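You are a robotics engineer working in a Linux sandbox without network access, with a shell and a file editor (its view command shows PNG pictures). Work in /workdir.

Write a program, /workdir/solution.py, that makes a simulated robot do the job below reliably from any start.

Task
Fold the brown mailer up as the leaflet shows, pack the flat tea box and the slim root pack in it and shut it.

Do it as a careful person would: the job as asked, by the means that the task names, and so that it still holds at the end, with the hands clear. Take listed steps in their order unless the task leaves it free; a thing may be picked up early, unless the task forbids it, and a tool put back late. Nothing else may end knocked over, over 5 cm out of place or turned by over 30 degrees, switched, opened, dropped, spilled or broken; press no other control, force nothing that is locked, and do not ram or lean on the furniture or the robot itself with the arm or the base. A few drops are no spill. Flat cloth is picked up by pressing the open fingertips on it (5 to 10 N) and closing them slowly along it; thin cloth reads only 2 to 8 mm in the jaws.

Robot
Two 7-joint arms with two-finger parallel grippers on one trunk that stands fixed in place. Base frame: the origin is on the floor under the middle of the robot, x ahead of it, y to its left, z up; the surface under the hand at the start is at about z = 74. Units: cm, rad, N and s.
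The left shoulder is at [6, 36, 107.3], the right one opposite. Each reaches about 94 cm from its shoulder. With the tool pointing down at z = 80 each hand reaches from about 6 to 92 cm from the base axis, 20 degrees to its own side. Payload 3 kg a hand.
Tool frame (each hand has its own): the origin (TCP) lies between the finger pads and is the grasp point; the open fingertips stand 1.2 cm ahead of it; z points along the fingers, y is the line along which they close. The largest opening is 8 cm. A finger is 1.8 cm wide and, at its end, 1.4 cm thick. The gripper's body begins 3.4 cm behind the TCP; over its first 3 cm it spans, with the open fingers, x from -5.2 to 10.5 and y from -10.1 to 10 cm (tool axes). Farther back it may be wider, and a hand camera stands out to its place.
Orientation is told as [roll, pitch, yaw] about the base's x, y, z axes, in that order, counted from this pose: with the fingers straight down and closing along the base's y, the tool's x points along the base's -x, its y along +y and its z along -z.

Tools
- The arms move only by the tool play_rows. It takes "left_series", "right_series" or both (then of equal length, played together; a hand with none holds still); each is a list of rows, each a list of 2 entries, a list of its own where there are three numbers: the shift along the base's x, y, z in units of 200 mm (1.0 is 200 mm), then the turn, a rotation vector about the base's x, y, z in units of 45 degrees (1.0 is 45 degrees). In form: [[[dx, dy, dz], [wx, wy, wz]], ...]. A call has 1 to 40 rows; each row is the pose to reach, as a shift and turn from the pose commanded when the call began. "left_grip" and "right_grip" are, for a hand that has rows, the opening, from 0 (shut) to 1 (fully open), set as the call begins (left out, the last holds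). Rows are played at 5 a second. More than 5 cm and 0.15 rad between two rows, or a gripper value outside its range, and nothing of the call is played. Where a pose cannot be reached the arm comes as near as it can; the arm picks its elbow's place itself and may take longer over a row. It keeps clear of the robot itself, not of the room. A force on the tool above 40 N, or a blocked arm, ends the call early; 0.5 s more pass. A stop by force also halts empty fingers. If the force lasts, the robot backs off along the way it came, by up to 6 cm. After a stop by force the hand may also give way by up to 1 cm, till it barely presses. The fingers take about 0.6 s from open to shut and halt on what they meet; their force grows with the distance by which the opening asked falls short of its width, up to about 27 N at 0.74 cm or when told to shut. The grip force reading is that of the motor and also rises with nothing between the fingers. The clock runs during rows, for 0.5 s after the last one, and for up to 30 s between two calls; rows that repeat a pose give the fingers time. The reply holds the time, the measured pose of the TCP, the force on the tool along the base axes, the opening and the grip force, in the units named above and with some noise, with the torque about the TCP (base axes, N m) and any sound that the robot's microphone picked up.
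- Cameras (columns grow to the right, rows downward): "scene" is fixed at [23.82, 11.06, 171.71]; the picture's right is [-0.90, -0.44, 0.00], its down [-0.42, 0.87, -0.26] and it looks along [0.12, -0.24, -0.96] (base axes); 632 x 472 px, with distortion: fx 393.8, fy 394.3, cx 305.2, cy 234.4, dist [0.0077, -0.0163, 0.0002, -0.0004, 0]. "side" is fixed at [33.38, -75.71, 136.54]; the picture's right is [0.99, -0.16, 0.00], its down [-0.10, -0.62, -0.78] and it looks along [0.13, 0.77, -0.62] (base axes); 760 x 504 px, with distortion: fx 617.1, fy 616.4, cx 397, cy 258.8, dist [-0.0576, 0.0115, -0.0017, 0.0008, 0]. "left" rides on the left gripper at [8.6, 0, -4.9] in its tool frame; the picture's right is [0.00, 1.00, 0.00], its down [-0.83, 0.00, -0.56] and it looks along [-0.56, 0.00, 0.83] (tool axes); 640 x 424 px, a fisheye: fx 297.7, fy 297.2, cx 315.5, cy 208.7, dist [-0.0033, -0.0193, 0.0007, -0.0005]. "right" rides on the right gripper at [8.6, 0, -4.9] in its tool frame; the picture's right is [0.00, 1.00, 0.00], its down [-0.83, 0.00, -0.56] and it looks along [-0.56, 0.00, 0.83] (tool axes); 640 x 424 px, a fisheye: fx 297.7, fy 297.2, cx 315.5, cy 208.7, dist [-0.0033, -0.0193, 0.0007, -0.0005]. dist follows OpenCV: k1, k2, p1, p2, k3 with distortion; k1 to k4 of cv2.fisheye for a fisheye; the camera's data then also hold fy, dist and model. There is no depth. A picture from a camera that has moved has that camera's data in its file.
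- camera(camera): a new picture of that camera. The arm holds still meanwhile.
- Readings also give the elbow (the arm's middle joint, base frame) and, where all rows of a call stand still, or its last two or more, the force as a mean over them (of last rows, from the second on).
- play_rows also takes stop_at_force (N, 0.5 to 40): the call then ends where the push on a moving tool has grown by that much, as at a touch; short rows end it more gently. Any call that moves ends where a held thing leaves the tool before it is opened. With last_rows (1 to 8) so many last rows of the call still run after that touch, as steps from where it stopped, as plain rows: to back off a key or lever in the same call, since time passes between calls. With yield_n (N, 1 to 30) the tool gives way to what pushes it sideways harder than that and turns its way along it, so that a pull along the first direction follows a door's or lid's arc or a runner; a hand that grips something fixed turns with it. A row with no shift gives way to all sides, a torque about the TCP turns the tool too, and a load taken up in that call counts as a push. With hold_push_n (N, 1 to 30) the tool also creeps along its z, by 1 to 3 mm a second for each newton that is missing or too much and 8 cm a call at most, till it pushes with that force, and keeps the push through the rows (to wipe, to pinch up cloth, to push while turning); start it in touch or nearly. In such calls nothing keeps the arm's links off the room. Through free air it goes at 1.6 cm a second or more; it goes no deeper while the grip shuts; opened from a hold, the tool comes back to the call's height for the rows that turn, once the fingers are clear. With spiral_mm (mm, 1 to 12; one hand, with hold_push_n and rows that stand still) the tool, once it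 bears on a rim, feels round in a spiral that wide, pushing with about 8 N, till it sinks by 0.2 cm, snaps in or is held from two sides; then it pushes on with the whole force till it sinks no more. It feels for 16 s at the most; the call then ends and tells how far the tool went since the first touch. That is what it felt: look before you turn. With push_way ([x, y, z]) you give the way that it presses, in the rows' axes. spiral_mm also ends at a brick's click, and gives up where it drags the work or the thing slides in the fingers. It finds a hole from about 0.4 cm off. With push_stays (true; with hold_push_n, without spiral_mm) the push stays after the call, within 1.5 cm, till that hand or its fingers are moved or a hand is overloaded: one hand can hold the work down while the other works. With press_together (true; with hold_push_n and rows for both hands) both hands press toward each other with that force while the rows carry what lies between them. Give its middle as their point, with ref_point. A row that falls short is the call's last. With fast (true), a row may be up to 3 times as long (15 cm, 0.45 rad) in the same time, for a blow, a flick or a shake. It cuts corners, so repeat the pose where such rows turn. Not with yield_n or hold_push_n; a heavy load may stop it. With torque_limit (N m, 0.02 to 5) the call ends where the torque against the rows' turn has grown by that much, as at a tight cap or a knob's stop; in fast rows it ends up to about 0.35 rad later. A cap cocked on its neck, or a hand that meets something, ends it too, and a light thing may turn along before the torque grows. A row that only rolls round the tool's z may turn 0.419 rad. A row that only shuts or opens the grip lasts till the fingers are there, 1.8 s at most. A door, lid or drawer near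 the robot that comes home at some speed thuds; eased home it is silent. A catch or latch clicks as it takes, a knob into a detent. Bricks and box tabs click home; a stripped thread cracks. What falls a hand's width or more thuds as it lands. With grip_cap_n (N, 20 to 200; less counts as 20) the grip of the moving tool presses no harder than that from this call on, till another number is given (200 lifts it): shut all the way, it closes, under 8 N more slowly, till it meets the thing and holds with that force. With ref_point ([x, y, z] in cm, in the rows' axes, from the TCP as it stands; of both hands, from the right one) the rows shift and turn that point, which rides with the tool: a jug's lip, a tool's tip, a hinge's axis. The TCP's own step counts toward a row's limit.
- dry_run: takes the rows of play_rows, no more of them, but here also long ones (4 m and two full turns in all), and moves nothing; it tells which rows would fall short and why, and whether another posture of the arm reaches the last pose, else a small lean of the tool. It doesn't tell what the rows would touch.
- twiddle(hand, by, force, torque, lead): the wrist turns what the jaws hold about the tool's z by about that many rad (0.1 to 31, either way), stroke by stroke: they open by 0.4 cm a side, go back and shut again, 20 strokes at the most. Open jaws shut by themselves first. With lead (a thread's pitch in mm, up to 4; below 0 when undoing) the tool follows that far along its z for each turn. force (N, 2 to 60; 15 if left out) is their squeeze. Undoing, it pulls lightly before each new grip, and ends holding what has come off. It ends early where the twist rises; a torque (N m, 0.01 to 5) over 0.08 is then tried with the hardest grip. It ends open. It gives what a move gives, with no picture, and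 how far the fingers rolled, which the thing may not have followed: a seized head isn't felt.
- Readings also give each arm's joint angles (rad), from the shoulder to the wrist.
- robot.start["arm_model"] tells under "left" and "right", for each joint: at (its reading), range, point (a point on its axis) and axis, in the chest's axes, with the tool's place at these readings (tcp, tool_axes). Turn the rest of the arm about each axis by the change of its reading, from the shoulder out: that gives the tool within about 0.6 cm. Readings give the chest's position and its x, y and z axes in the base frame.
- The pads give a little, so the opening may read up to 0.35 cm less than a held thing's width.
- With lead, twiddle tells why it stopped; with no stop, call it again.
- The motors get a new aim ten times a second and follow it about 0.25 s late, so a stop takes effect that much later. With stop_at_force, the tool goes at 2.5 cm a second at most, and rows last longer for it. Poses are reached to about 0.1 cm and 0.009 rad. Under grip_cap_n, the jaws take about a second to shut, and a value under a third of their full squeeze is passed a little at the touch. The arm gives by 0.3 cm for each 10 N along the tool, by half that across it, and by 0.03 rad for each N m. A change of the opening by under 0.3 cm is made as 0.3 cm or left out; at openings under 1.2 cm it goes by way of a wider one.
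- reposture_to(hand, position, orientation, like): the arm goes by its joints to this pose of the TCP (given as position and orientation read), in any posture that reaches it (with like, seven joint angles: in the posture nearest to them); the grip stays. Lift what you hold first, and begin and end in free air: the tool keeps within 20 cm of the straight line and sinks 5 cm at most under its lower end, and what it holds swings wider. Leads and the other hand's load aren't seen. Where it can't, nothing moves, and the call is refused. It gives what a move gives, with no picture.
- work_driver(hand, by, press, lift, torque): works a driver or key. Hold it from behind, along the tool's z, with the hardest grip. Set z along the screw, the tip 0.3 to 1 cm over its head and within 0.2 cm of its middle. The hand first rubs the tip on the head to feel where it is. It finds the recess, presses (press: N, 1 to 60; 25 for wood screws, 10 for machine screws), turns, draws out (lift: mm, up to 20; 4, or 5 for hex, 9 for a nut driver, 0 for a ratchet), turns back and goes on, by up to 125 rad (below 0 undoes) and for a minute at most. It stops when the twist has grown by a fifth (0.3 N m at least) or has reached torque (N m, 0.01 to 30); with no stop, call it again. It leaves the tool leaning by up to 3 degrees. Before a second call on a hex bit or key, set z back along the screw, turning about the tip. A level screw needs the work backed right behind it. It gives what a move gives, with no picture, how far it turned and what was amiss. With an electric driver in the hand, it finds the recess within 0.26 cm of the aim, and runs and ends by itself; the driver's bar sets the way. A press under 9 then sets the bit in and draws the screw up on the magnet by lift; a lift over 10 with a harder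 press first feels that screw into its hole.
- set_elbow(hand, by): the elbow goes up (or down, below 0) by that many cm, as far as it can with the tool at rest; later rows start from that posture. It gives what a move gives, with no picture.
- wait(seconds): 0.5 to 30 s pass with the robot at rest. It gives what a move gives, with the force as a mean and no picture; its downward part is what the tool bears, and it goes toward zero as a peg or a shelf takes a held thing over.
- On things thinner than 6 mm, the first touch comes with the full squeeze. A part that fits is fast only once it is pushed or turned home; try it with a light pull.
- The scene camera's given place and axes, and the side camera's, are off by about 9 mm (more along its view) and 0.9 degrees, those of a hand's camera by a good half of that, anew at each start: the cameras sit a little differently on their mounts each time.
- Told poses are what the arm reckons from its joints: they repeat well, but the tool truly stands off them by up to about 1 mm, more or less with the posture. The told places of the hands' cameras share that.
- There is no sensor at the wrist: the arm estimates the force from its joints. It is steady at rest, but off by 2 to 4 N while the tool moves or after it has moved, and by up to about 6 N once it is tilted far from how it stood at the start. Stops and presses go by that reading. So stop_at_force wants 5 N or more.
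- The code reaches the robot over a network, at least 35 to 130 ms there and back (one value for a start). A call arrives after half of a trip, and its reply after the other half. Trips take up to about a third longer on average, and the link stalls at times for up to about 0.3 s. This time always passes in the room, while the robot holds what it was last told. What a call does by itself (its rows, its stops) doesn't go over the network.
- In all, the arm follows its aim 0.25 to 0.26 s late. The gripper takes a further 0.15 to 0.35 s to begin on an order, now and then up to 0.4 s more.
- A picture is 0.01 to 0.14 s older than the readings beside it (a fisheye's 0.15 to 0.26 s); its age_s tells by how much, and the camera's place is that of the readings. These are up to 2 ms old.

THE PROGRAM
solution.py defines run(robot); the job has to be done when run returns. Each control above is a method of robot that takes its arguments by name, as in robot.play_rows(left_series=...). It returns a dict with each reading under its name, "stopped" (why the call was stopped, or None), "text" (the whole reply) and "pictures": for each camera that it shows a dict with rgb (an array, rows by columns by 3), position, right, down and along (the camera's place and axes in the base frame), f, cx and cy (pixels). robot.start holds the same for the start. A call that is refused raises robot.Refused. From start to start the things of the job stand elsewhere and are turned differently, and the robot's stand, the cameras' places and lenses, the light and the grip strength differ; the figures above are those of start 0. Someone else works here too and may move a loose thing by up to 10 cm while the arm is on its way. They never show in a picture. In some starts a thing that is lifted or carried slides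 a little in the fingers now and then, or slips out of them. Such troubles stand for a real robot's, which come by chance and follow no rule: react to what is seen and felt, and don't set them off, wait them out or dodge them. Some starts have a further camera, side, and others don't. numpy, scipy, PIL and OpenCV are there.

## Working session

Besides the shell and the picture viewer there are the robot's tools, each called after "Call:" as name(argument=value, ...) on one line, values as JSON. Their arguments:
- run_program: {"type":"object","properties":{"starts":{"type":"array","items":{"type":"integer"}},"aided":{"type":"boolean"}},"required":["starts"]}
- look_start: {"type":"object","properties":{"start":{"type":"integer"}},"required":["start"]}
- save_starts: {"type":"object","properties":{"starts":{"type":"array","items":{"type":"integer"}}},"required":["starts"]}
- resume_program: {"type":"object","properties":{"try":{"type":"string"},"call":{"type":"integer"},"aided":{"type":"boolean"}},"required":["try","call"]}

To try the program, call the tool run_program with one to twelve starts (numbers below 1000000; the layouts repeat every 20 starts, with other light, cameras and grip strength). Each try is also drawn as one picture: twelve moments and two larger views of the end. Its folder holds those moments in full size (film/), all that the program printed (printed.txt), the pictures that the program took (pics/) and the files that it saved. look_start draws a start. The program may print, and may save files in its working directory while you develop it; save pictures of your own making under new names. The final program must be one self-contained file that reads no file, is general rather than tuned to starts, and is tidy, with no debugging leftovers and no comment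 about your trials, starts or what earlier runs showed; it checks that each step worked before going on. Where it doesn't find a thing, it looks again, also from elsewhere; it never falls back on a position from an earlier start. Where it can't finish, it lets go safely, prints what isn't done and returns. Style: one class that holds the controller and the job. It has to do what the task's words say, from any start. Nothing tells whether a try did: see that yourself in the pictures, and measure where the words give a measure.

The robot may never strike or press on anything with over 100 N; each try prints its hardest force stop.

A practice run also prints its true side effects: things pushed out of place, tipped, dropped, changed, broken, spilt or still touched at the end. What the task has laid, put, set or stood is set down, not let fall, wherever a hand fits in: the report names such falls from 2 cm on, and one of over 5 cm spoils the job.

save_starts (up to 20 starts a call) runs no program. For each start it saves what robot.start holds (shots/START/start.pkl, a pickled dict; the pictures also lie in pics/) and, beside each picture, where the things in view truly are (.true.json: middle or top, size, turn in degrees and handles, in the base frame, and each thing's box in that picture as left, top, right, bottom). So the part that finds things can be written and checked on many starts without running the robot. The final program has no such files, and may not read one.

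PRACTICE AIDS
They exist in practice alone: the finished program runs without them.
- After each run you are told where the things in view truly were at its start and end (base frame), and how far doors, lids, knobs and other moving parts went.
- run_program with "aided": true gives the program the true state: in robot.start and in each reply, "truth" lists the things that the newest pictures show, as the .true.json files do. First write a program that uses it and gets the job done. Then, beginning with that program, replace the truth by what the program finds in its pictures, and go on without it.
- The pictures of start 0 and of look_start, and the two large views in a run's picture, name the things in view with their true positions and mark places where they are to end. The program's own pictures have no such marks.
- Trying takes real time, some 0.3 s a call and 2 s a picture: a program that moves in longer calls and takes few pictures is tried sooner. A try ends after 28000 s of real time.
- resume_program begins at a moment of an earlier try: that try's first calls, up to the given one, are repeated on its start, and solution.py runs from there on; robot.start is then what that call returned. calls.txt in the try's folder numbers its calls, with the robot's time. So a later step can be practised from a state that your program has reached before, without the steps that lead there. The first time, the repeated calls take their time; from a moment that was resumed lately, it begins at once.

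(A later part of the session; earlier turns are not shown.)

```bash
cd /workdir && ls -la . src dev
```

```text
.:
total 100
drwxr-xr-x  9 agent agent  4096 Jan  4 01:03 .
drwxr-xr-x 22 root  root   4096 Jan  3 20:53 ..
drwxr-xr-x  2 agent agent  4096 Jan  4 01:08 dev
-rwxr-xr-x  1 agent agent   476 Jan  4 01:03 mk.py
-rwxr-xr-x  1 agent agent    44 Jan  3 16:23 mk.sh
drwxr-xr-x  2 agent agent  4096 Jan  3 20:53 pics
drwxr-xr-x 56 agent agent  4096 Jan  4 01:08 runs
drwxr-xr-x 22 agent agent  4096 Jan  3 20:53 shots
-rw-r--r--  1 agent agent 45182 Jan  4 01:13 solution.py
drwxr-xr-x  2 agent agent  4096 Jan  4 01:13 src
drwxr-xr-x  3 agent agent  4096 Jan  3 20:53 start0
drwxr-xr-x  2 agent agent  4096 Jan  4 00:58 v

dev:
total 208
drwxr-xr-x 2 agent agent 4096 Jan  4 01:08 .
drwxr-xr-x 9 agent agent 4096 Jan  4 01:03 ..
-rw-r--r-- 1 agent agent  492 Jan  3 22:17 c1.py
-rw-r--r-- 1 agent agent 1015 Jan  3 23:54 c2.py
-rwxr-xr-x 1 agent agent  132 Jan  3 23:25 calls.sh
-rw-r--r-- 1 agent agent  424 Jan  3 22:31 chain.py
-rw-r--r-- 1 agent agent 2570 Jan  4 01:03 debug.py
-rw-r--r-- 1 agent agent  894 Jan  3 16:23 e1.py
-rw-r--r-- 1 agent agent 1715 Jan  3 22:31 e10.py
-rw-r--r-- 1 agent agent  893 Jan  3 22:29 e11.py
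-rw-r--r-- 1 agent agent 1206 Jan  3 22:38 e12.py
-rw-r--r-- 1 agent agent 1726 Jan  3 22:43 e13.py
-rw-r--r-- 1 agent agent 1487 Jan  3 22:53 e14.py
-rw-r--r-- 1 agent agent 1457 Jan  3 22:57 e15.py
-rw-r--r-- 1 agent agent 2198 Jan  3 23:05 e16.py
-rw-r--r-- 1 agent agent 1718 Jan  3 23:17 e17.py
-rw-r--r-- 1 agent agent  394 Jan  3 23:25 e18.py
-rw-r--r-- 1 agent agent 2407 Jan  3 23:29 e19.py
-rw-r--r-- 1 agent agent 1824 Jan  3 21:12 e2.py
-rw-r--r-- 1 agent agent  355 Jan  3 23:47 e20.py
-rw-r--r-- 1 agent agent 1144 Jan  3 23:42 e21.py
-rw-r--r-- 1 agent agent  457 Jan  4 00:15 e22.py
-rw-r--r-- 1 agent agent  636 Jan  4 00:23 e23.py
-rw-r--r-- 1 agent agent 2014 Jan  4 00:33 e24.py
-rw-r--r-- 1 agent agent  794 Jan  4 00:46 e25.py
-rw-r--r-- 1 agent agent 1274 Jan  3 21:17 e3.py
-rw-r--r-- 1 agent agent 1748 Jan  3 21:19 e4.py
-rw-r--r-- 1 agent agent 1811 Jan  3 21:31 e5.py
-rw-r--r-- 1 agent agent 1217 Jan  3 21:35 e6.py
-rw-r--r-- 1 agent agent 2949 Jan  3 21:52 e7.py
-rw-r--r-- 1 agent agent 1075 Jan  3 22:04 e8.py
-rw-r--r-- 1 agent agent  926 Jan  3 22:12 e9.py
-rw-r--r-- 1 agent agent 1308 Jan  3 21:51 edge0.py
-rw-r--r-- 1 agent agent  557 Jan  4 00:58 edges.py
-rw-r--r-- 1 agent agent 6968 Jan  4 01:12 fake.py
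-rw-r--r-- 1 agent agent 1345 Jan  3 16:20 geo.py
-rw-r--r-- 1 agent agent  454 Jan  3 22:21 k1.py
-rw-r--r-- 1 agent agent  795 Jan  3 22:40 k2.py
-rw-r--r-- 1 agent agent 1405 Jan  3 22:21 kin.py
-rw-r--r-- 1 agent agent 7186 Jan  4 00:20 lib.py
-rw-r--r-- 1 agent agent 3746 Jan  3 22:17 model.py
-rw-r--r-- 1 agent agent  628 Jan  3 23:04 mont.py
-rw-r--r-- 1 agent agent 1386 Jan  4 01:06 off.py
-rw-r--r-- 1 agent agent 7741 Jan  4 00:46 ops.py
-rw-r--r-- 1 agent agent 7741 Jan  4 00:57 ops_046.py
-rw-r--r-- 1 agent agent  450 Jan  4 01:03 t1.py
-rw-r--r-- 1 agent agent  376 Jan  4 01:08 t2.py
-rw-r--r-- 1 agent agent 1825 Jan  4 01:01 v1.py

src:
total 56
drwxr-xr-x 2 agent agent  4096 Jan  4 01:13 .
drwxr-xr-x 9 agent agent  4096 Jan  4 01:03 ..
-rw-r--r-- 1 agent agent  2831 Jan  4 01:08 a_head.py
-rw-r--r-- 1 agent agent  7325 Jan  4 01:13 b_motion.py
-rw-r--r-- 1 agent agent 12291 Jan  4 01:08 c_vision.py
-rw-r--r-- 1 agent agent 19773 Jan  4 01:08 d_job.py
```

```bash
cd /workdir && cat src/a_head.py src/b_motion.py
```

```text
"""Folds a die-cut mailer with two arms, packs two flat things in it and shuts it.

Lengths are in cm and angles in degrees; poses are 4x4 matrices. The mailer's own frame lies on
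the table under the middle of its floor: x to the right wall, y to the lid, z up.
"""
import re

import cv2
import numpy as np
from scipy.spatial.transform import Rotation

SIDES = {"left": -1, "right": 1}
OTHER = {"left": "right", "right": "left"}
HEIGHT = 74.0
TIP = 1.22
CELL = 0.25
GRID = np.dstack(np.meshgrid(np.arange(10, 90, CELL), np.arange(-60, 60, CELL), HEIGHT))
GOODS = {"root pack": (12.0, 4.6), "tea box": (10.0, 5.0)}
THICK = 1.7
PLACE = {"x": 3, "y": 3, "yaw": 8}
DOWN = np.diag([-1.0, 1, -1, 1])
CARD_TINT = np.array([0.35, -0.15], np.float32)  # log(R/G), log(B/G) of the card against the table


def shift(x=0.0, y=0.0, z=0.0):
    pose = np.eye(4)
    pose[:3, 3] = x, y, z
    return pose


def turn(x=0.0, y=0.0, z=0.0):
    """The turn by this rotation vector."""
    pose = np.eye(4)
    pose[:3, :3] = cv2.Rodrigues(np.radians([x, y, z]))[0]
    return pose


def apply(pose, points):
    return np.asarray(points) @ pose[:3, :3].T + pose[:3, 3]


def unit(angle):
    return np.array([np.cos(np.radians(angle)), np.sin(np.radians(angle))])


def wrap(angle, period=360):
    return (angle + period / 2) % period - period / 2


def mirrored(*half):
    return list(half) + [(-x, y) for x, y in half[::-1]]


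def die_cut():
    """Each panel's parent, its crease on the parent and its outline (along, away from the crease)."""
    ear = [(-0.3, 0), (-0.3, 4.0), (-0.7, 4.3), (-4.0, 4.3), (-5.45, 1.9), (-5.45, 0)]
    wing = [(-0.1, 0), (-0.5, 1.3), (-1.8, 3.0), (-4.0, 4.8), (-6.5, 4.8), (-8.35, 0)]
    panels = {
        "floor": (None, shift(z=0.15), mirrored((7.84, -4.66), (7.84, 4.66))),
        "front": ("floor", shift(y=-4.66) @ np.diag([1.0, -1, 1, 1]),
                  mirrored((7.48, 0), (7.48, 5.68), (1.05, 5.68), (0.55, 4.8))),
        "back": ("floor", shift(y=4.66), mirrored((7.48, 0), (7.48, 5.68))),
        "lid": ("back", shift(y=5.68), mirrored((6.7, 0), (6.7, 8.97))),
        "tuck": ("lid", shift(y=8.97), mirrored((6.3, 0), (6.3, 3.0), (5.7, 4.3), (4.4, 5.0))),
    }
    for side, sign in SIDES.items():
        for name, parent, x, outline in (
                ("front ear", "front", 7.48, ear), ("back ear", "back", 7.48, ear), ("wing", "lid", 6.7, wing),
                ("outer", "floor", 7.84, mirrored((4.8, 0), (4.8, 5.69)))):
            panels[f"{side} {name}"] = parent, np.diag([sign, 1.0, 1, 1]) @ shift(x) @ turn(z=-90), outline
        panels[f"{side} top"] = f"{side} outer", shift(y=5.69), mirrored((4.4, 0), (4.4, 0.69))
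        panels[f"{side} inner"] = f"{side} top", shift(y=0.69), mirrored((4.4, 0), (4.1, 5.58))
    return panels


PANELS = die_cut()


class MailerPacker:
    def __init__(self, robot):
        self.robot = robot
        self.reading = robot.start
        self.aim = {hand: self.pose(hand) for hand in SIDES}
        self.clicked = False
        self.table_tint = {}
        self.rim = {name: self.cut_up(outline) for name, (_, _, outline) in PANELS.items()}
        mounts = [(camera, i) for camera in ("scene", *SIDES) for i in range(6)]
        self.state = dict.fromkeys([*PANELS, *mounts, "y", "roll"], 0.0) | {"x": 45.0, "z": HEIGHT, "yaw": -90.0}
        self.bench = None
        self.room = None

    # ---------------------------------------------------------------- moving

    def pose(self, hand):
        vector = Rotation.from_euler("xyz", self.reading[f"{hand}_orientation"]).as_rotvec(degrees=True)
        return shift(*self.reading[f"{hand}_position"]) @ turn(*vector) @ DOWN

    def width(self, hand):
        return self.reading[f"{hand}_width"]

    @property
    def box(self):
        return self.frames()[None]

    @box.setter
    def box(self, pose):
        self.state.update(x=pose[0, 3], y=pose[1, 3], yaw=np.degrees(np.arctan2(pose[1, 0], pose[0, 0])))

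    def at(self, hand, point, camera, ahead=0.0, lean=0.0, nod=0.0, tool=(0, 0, 0), frame=None):
        """The pose that puts a point of the tool on a point of the mailer, mirrored for the left hand.

        The hand's camera stands out toward the bearing `camera` (0 is outward, 90 toward the lid);
        the hand then leans toward its camera by `nod`, outward by `lean` and to the front by `ahead`.
        """
        sign = SIDES[hand]
        local = shift(*point) @ turn(x=ahead) @ turn(y=lean) @ turn(z=camera + 180) @ DOWN
        local = local @ turn(y=-nod) @ shift(*-np.array(tool))
        return (self.box if frame is None else frame) @ np.diag([sign, 1, 1, 1]) @ local @ np.diag([1, sign, 1, 1])

    @staticmethod
    def split(hand, pose):
        """A pose as place, lean and yaw, the yaw within the one turn that the wrist has."""
        axis = np.cross([0, 0, -1], pose[:3, 2])
        size = np.linalg.norm(axis)
        lean = axis / max(size, 1e-9) * np.degrees(np.arctan2(size, -pose[2, 2]))
        upright = turn(*-lean) @ pose @ DOWN
        middle = np.degrees(np.arctan2(pose[1, 3] + 36 * SIDES[hand], pose[0, 3] - 6)) - 45
        yaw = middle + wrap(np.degrees(np.arctan2(upright[1, 0], upright[0, 0])) - middle)
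        return np.array([*pose[:3, 3], *lean[:2], yaw])

    def rows(self, paths, step):
        """Cuts the hands' paths into rows of equal count, none longer than a step."""
        rows = {hand: [self.aim[hand]] for hand in paths}
        for index in range(max(map(len, paths.values()))):
            legs, count = {}, 1
            for hand, path in paths.items():
                start = self.split(hand, rows[hand][-1])
                change = self.split(hand, path[min(index, len(path) - 1)]) - start
                legs[hand] = start, change
                count = max(count, np.linalg.norm(change[:3]) / step, (np.hypot(*change[3:5]) + abs(change[5])) / 8.3)
            for hand, (start, change) in legs.items():
                for row in np.linspace(start, start + change, int(np.ceil(count - 1e-6)) + 1)[1:]:
                    rows[hand].append(shift(*row[:3]) @ turn(*row[3:5]) @ turn(z=row[5]) @ DOWN)
        return {hand: path[1:] for hand, path in rows.items()}

    def series(self, hand, rows):
        start = self.aim[hand]
        return [[((row[:3, 3] - start[:3, 3]) / 20).tolist(),
                 (Rotation.from_matrix(row[:3, :3] @ start[:3, :3].T).as_rotvec(degrees=True) / 45).tolist()]
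                for row in rows]

    def move(self, paths, grips=None, step=3.0, rest=0.0, **options):
        """Moves the hands through their poses and rests there; False if a touch that was asked for ended it."""
        rows = {hand: path + path[-1:] * round(5 * rest) for hand, path in self.rows(paths, step).items()}
        options.update({f"{hand}_grip": min(opening, 8) / 8 for hand, opening in (grips or {}).items()})
        while any(rows.values()):
            self.reading = self.robot.play_rows(
                **{f"{hand}_series": self.series(hand, path[:40]) for hand, path in rows.items()}, **options)
            text, stopped = self.reading["text"], self.reading["stopped"]
            self.clicked |= "click" in text
            self.aim.update({hand: path[:40][-1] for hand, path in rows.items()})
            short = any(np.linalg.norm((self.pose(hand) - self.aim[hand])[:3, 3]) > 1.6 for hand in rows)
            if stopped or short or "hold_push_n" in options:
                self.aim.update({hand: self.pose(hand) for hand in rows})
            played = 40
            if stopped and "left the tool" in text:
                row = re.search(r"row (\d+)", text)
                played = int(row[1]) if row else 1
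            elif stopped and "stop_at_force" in options:
                return False
            elif stopped or short:
                raise RuntimeError("an arm was held up")
            rows = {hand: path[played:] for hand, path in rows.items()}
        return True

    def go(self, hand, *path, grip=None, **options):
        return self.move({hand: path or [self.aim[hand]]}, None if grip is None else {hand: grip}, **options)

    def rise(self, hand, by, **options):
        return self.go(hand, shift(z=by) @ self.aim[hand], **options)

    def back_off(self, hand, by, **options):
        return self.go(hand, self.aim[hand] @ shift(z=-by), **options)

    def settle(self, hand, *path, **options):
        """Moves a free hand and takes its aim anew from where it comes to rest."""
        self.go(hand, *path, rest=0.6, **options)
        self.aim[hand] = self.pose(hand)

    def park(self, *hands):
        """Takes free hands to their own sides, in the arm's easiest posture, the cameras looking in."""
        for hand in hands:
            sign = SIDES[hand]
            place = [42, -42 * sign, HEIGHT + 27]
            if np.linalg.norm(self.aim[hand][:3, 3] - place) > 0.5:
                self.rise(hand, max(0, HEIGHT + 24 - self.aim[hand][2, 3]), step=4)
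                self.reading = self.robot.reposture_to(hand=hand, position=place, orientation=[0, 0, 1.4 * sign],
                                                       like=[-2.3,.8,2.35,2.7,-.6,1.1,-1])
                self.aim[hand] = self.pose(hand)
                self.settle(hand, grip=8)

    def pinch(self, hand):
        """Shuts the fingers and checks that they hold one layer of card."""
        self.go(hand, grip=0, rest=1.0)
        self.check_pinch(hand)

    def check_pinch(self, *hands):
        if not all(0.12 < self.width(hand) < 0.75 for hand in hands):
            raise RuntimeError("the card is not between the fingers")

    def let_go(self, hand, opening=2.4, by=7):
        self.go(hand, grip=opening, rest=0.8)
        self.back_off(hand, by)

    def press_down(self, hand, pose, force):
        """Sets the shut fingers on the card from just above and leaves them pressing on it."""
        self.go(hand, shift(z=9) @ pose, shift(z=0.6) @ pose, grip=0)
        if self.rise(hand, -1.8, step=0.3, stop_at_force=8):
            raise RuntimeError("there is nothing to hold down")
        self.go(hand, rest=1.2, hold_push_n=force, push_way=[0, 0, -1], push_stays=True)
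```

```bash
cd /workdir && cat src/c_vision.py
```

```text
    # ---------------------------------------------------------------- seeing

    def look(self, camera):
        return self.digest(camera, self.robot.camera(camera=camera)["pictures"][camera])

    def digest(self, camera, picture):
        """Adds to a picture its camera's pose and maps of where it shows card and bare table."""
        pose = shift(*picture["position"])
        pose[:3, :3] = np.array([picture["right"], picture["down"], picture["along"]]).T
        log = np.log(cv2.GaussianBlur(np.asarray(picture["rgb"], np.float32), (0, 0), 0.9) + 8)
        tint = log[..., ::2] - log[..., 1:2]
        if camera not in self.table_tint:
            counts = np.histogram2d(*tint.reshape(-1, 2).T, bins=200, range=[(-1, 1)] * 2)[0]
            counts = cv2.GaussianBlur(counts, (0, 0), 2)
            pairs = counts * np.roll(counts, np.rint(-100 * CARD_TINT).astype(int), (0, 1))
            self.table_tint[camera] = np.float32(np.unravel_index(pairs.argmax(), pairs.shape)) / 100 - 0.995
        tint -= self.table_tint[camera]
        tone = tint @ CARD_TINT / (CARD_TINT @ CARD_TINT)
        foreign = (np.linalg.norm(tint - tone[..., None] * CARD_TINT, axis=2) > 0.11) | (tone > 1.6)
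        return {**picture, "camera": camera, "pose": pose, "tint": tint,
                "card": np.where(foreign, 0, np.clip(tone, 0, 1)).astype(np.float32),
                "table": (np.linalg.norm(tint, axis=2) < 0.1).astype(np.float32)}

    def eye(self, view, state=None):
        """The true pose of a picture's camera: the told one, corrected for how it sits on its mount."""
        mount = [(state or self.state)[view["camera"], i] for i in range(6)]
        return view["pose"] @ shift(*mount[:3]) @ turn(*mount[3:])

    def project(self, view, points, state=None):
        x, y, z = np.moveaxis(apply(np.linalg.inv(self.eye(view, state)), points), -1, 0)
        k = view.get("dist", [0] * 5)
        if view.get("model") == "fisheye":
            radius = np.hypot(x, y) + 1e-9
            angle = np.minimum(np.arctan2(radius, z), 1.5)
            gain = angle * np.polyval([*k[3::-1], 1], angle ** 2) / radius
            u, v = x * gain, y * gain
        else:
            x, y = x / z, y / z
            r2 = x * x + y * y
            gain = np.polyval([k[4], k[1], k[0], 1], r2)
            u = x * gain + 2 * k[2] * x * y + k[3] * (r2 + 2 * x * x)
            v = y * gain + 2 * k[3] * x * y + k[2] * (r2 + 2 * y * y)
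        return np.stack([view["f"] * u + view["cx"], view.get("fy", view["f"]) * v + view["cy"]], -1)

    @staticmethod
    def sample(image, pixels):
        return cv2.remap(image, np.float32(pixels), None, cv2.INTER_LINEAR)

    def frames(self, state=None):
        """The pose of each panel."""
        state = state or self.state
        frames = {None: shift(state["x"], state["y"], state["z"]) @ turn(z=state["yaw"]) @ turn(y=state["roll"])}
        for name, (parent, crease, _) in PANELS.items():
            frames[name] = frames[parent] @ crease @ turn(x=state[name])
        return frames

    def rims(self, state=None):
        """For each panel, short pieces of its outline: [piece, face, end, xyz]."""
        frames = self.frames(state)
        return [apply(frames[name], rim) for name, rim in self.rim.items()]

    @staticmethod
    def cut_up(outline):
        corners = np.array(outline, float)
        points = np.concatenate([np.linspace(a, b, int(np.linalg.norm(b - a) / 0.6) + 1, endpoint=False)
                                 for a, b in zip(corners, np.roll(corners, -1, 0))])
        pieces = np.zeros((len(points), 2, 2, 3))
        pieces[..., :2] = np.stack([points, np.roll(points, -1, 0)], 1)[:, None]
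        pieces[..., 2] = [[-0.15], [0.15]]
        return pieces

    def silhouette(self, view, state=None):
        mask = np.zeros(view["card"].shape, np.float32)
        for rim in self.rims(state):
            for face in self.project(view, rim[:, :, 0], state).swapaxes(0, 1):
                cv2.fillPoly(mask, [np.rint(face * 8).astype(np.int32, order="C")], 1, shift=3)
        return mask

    def match(self, view, reach):
        """Pairs the model's outline with the nearest borders between card and table in a picture."""
        pixels = self.project(view, np.concatenate(self.rims()))
        along = pixels[:, 0, 1] - pixels[:, 0, 0]
        normal = along[:, ::-1] * [1, -1] / (np.linalg.norm(along, axis=1, keepdims=True) + 1e-9)
        piece, normal = np.tile(np.arange(len(normal)), 2), np.concatenate([normal, -normal])
        face = np.einsum("pfc,pc->pf", pixels.mean(2)[piece], normal).argmax(1)
        middle = pixels.mean(2)[piece, face]
        free = self.sample(self.silhouette(view), middle[:, None] + normal[:, None] * [[2], [4], [6]]).max(1) < 0.3
        piece, face, middle, normal = piece[free], face[free], middle[free], normal[free]
        steps = np.arange(-reach - 3, reach + 5)
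        lines = middle[:, None] + normal[:, None] * steps[:, None]
        card, table = self.sample(view["card"], lines), self.sample(view["table"], lines)
        here, after = card[:, 3:-4], card[:, 4:-3]
        border = (here >= 0.5) & (after < 0.5) & (card[:, 1:-6] > 0.6) & (table[:, 7:] > 0.5)
        offsets = np.where(border, steps[3:-4] + (here - 0.5) / np.maximum(here - after, 1e-6), np.inf)
        offset = offsets[np.arange(len(offsets)), np.abs(offsets).argmin(1)]
        found = np.isfinite(offset)
        return piece[found], face[found], normal[found], ((middle * normal).sum(1) + offset)[found]

    def fit(self, views, doubts, reaches=(14, 9, 5, 3, 3)):
        """Fits the doubted entries of the state to the pictures; gives the number of pieces that agree."""
        names, spread = list(doubts), np.array(list(doubts.values()), float)
        prior = np.array([self.state[name] for name in names])

        def errors(state):
            points = np.concatenate(self.rims(state)).mean(2)
            return np.concatenate([(self.project(view, points[piece, face], state) * normal).sum(1) - target
                                   for view, (piece, face, normal, target) in zip(views, matches)])

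        for reach in reaches:
            matches = [self.match(view, reach) for view in views]
            values, error = np.array([self.state[name] for name in names]), errors(self.state)
            slope = np.stack([errors({**self.state, name: value + 0.01}) - error
                              for name, value in zip(names, values)], 1) / 0.01
            step = np.zeros(len(names))
            for _ in range(5):
                weighted = slope.T / (1 + ((error + slope @ step) / (reach / 3)) ** 2) ** 2 / 4
                step = -np.linalg.solve(weighted @ slope + np.diag(spread ** -2),
                                        weighted @ error + (values - prior) / spread ** 2)
            self.state.update(zip(names, values + step))
        return int((np.abs(errors(self.state)) < 1.5).sum())

    def ground(self, view, layer, height=0.0):
        """A layer of a picture as a map of the table."""
        return self.sample(view[layer], self.project(view, GRID + [0, 0, height]))

    def search(self, view, spread=180):
        """Puts the mailer's model where it covers the most card and the least table."""
        evidence = np.float32(self.ground(view, "card") > 0.6) - self.ground(view, "table")
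        evidence = cv2.resize(evidence, None, fx=0.5, fy=0.5, interpolation=cv2.INTER_AREA)
        evidence = cv2.copyMakeBorder(evidence, 70, 70, 70, 70, cv2.BORDER_CONSTANT)
        eye, best = self.eye(view)[:3, 3], []
        for yaw in self.state["yaw"] + np.arange(-spread, spread, 4):
            shadow = np.zeros((141, 141), np.float32)
            for rim in self.rims({**self.state, "yaw": yaw}):
                rays = rim[:, 0, 0] - eye
                spots = (eye + rays * (HEIGHT - eye[2]) / rays[:, 2:])[:, :2] - [self.state["x"], self.state["y"]]
                cv2.fillPoly(shadow, [np.rint(spots / (2 * CELL) + 70).astype(np.int32, order="C")], 1)
            _, score, _, (column, row) = cv2.minMaxLoc(cv2.matchTemplate(evidence, shadow, cv2.TM_CCORR))
            best.append((score - shadow.sum() / 4, *GRID[2 * row, 2 * column, :2], yaw))
        self.state.update(zip(("x", "y", "yaw"), max(best)[1:]))

    def find_edge(self, bare):
        """The frame of the table's near edge on a map of bare table: x along it, y onto the table."""
        bare = cv2.morphologyEx(np.uint8(bare), cv2.MORPH_OPEN, np.ones((5, 5), np.uint8))
        rows = np.flatnonzero(bare.any(1))
        points = GRID[rows, bare[rows].argmax(1), :2] - [CELL / 2, 0]
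        lines = [np.polyfit(points[[a, b], 1], points[[a, b], 0], 1)
                 for a in range(0, len(points), 12) for b in range(a + 60, len(points), 12)]
        near = max((np.abs(np.polyval(line, points[:, 1]) - points[:, 0]) < 0.4 for line in lines), key=np.sum)
        slope, x = np.polyfit(points[near, 1], points[near, 0], 1)
        return shift(x, 0, HEIGHT) @ turn(z=-90 - np.degrees(np.arctan(slope)))

    def misfit(self, views):
        """The share of the mailer's model on which the pictures show bare table."""
        masks = [cv2.erode(self.silhouette(view), np.ones((5, 5))) for view in views]
        table, card = (sum(((view[layer] > 0.6) * mask).sum() for view, mask in zip(views, masks))
                       for layer in ("table", "card"))
        return (table + 10) / (table + card + 10)

    def overview(self, *folds):
        """With both hands out of the way, measures the mailer's place, these folds and the room round it."""
        self.park(*SIDES)
        views = [self.look(camera) for camera in ("scene", *SIDES)]
        doubts = PLACE | dict.fromkeys(folds, 10)
        self.fit(views, doubts)
        self.map_room(views)
        self.note(f"overview {self.misfit(views):.3f} " + " ".join(f"{self.state[fold]:.0f}" for fold in folds))
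        return views

    def map_room(self, views):
        """Maps how far each spot on the table is from anything other than the mailer."""
        for view in views:
            view["clear"] = np.maximum(view["table"], cv2.dilate(self.silhouette(view), np.ones((9, 9))))
        clear = np.max([self.ground(view, "clear") for view in views], 0) > 0.5
        clear |= apply(np.linalg.inv(self.bench), GRID)[..., 1] < 1
        clear = cv2.morphologyEx(np.uint8(clear), cv2.MORPH_CLOSE, np.ones((5, 5)))
        self.room = CELL * (cv2.distanceTransform(clear, cv2.DIST_L2, 3) - cv2.distanceTransform(1 - clear, cv2.DIST_L2, 3))

    def roomy(self, box, sideways, inward):
        """This place for the mailer, shifted by no more than so much to keep clear of other things."""
        points = np.concatenate(self.rims())[:, 0, 0]
        points = apply(box @ np.linalg.inv(self.box), points[points[:, 2] < HEIGHT + 2.5])
        shifts = np.array([self.bench[:3, :2] @ [x, y] for x in np.arange(-sideways, sideways + 0.1, 0.5)
                           for y in np.arange(inward[0], inward[1] + 0.1, 0.5)])
        room = self.sample(self.room, (points + shifts[:, None] - GRID[0, 0])[..., :2] / CELL)
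        cost = (np.maximum(0, 2.5 - room) ** 2).sum(1) + 0.1 * (shifts ** 2).sum(1)
        return shift(*shifts[cost.argmin()]) @ box

    def find_good(self, view, name):
        """The pose of a patch of this thing's size that lies free on the table, if the picture has one."""
        view["mailer"] = cv2.dilate(self.silhouette(view), np.ones((5, 5)))
        table, mailer = (self.ground(view, layer, THICK / 2) for layer in ("table", "mailer"))
        covered = 1 - np.maximum(table, mailer)
        covered[apply(np.linalg.inv(self.bench), GRID)[..., 1] < 0.5] = 0.25
        cells = np.dstack(np.meshgrid(*[np.arange(-32, 33) * CELL] * 2))
        found = []
        for yaw in range(0, 180, 3):
            outside = (np.abs(cells @ turn(z=yaw)[:2, :2]) - np.array(GOODS[name]) / 2).max(2)
            body, ring = np.clip(0.8 - outside / CELL, 0, 1), np.clip(2 - np.abs(outside - 0.7) / CELL, 0, 1)
            scores = cv2.filter2D(covered, -1, body / body.sum() - ring / ring.sum())
            found.append((scores.max(), yaw, *GRID.reshape(-1, 3)[scores.argmax()]))
        score, yaw, *place = max(found)
        return (shift(*place) @ turn(z=yaw), score)
```

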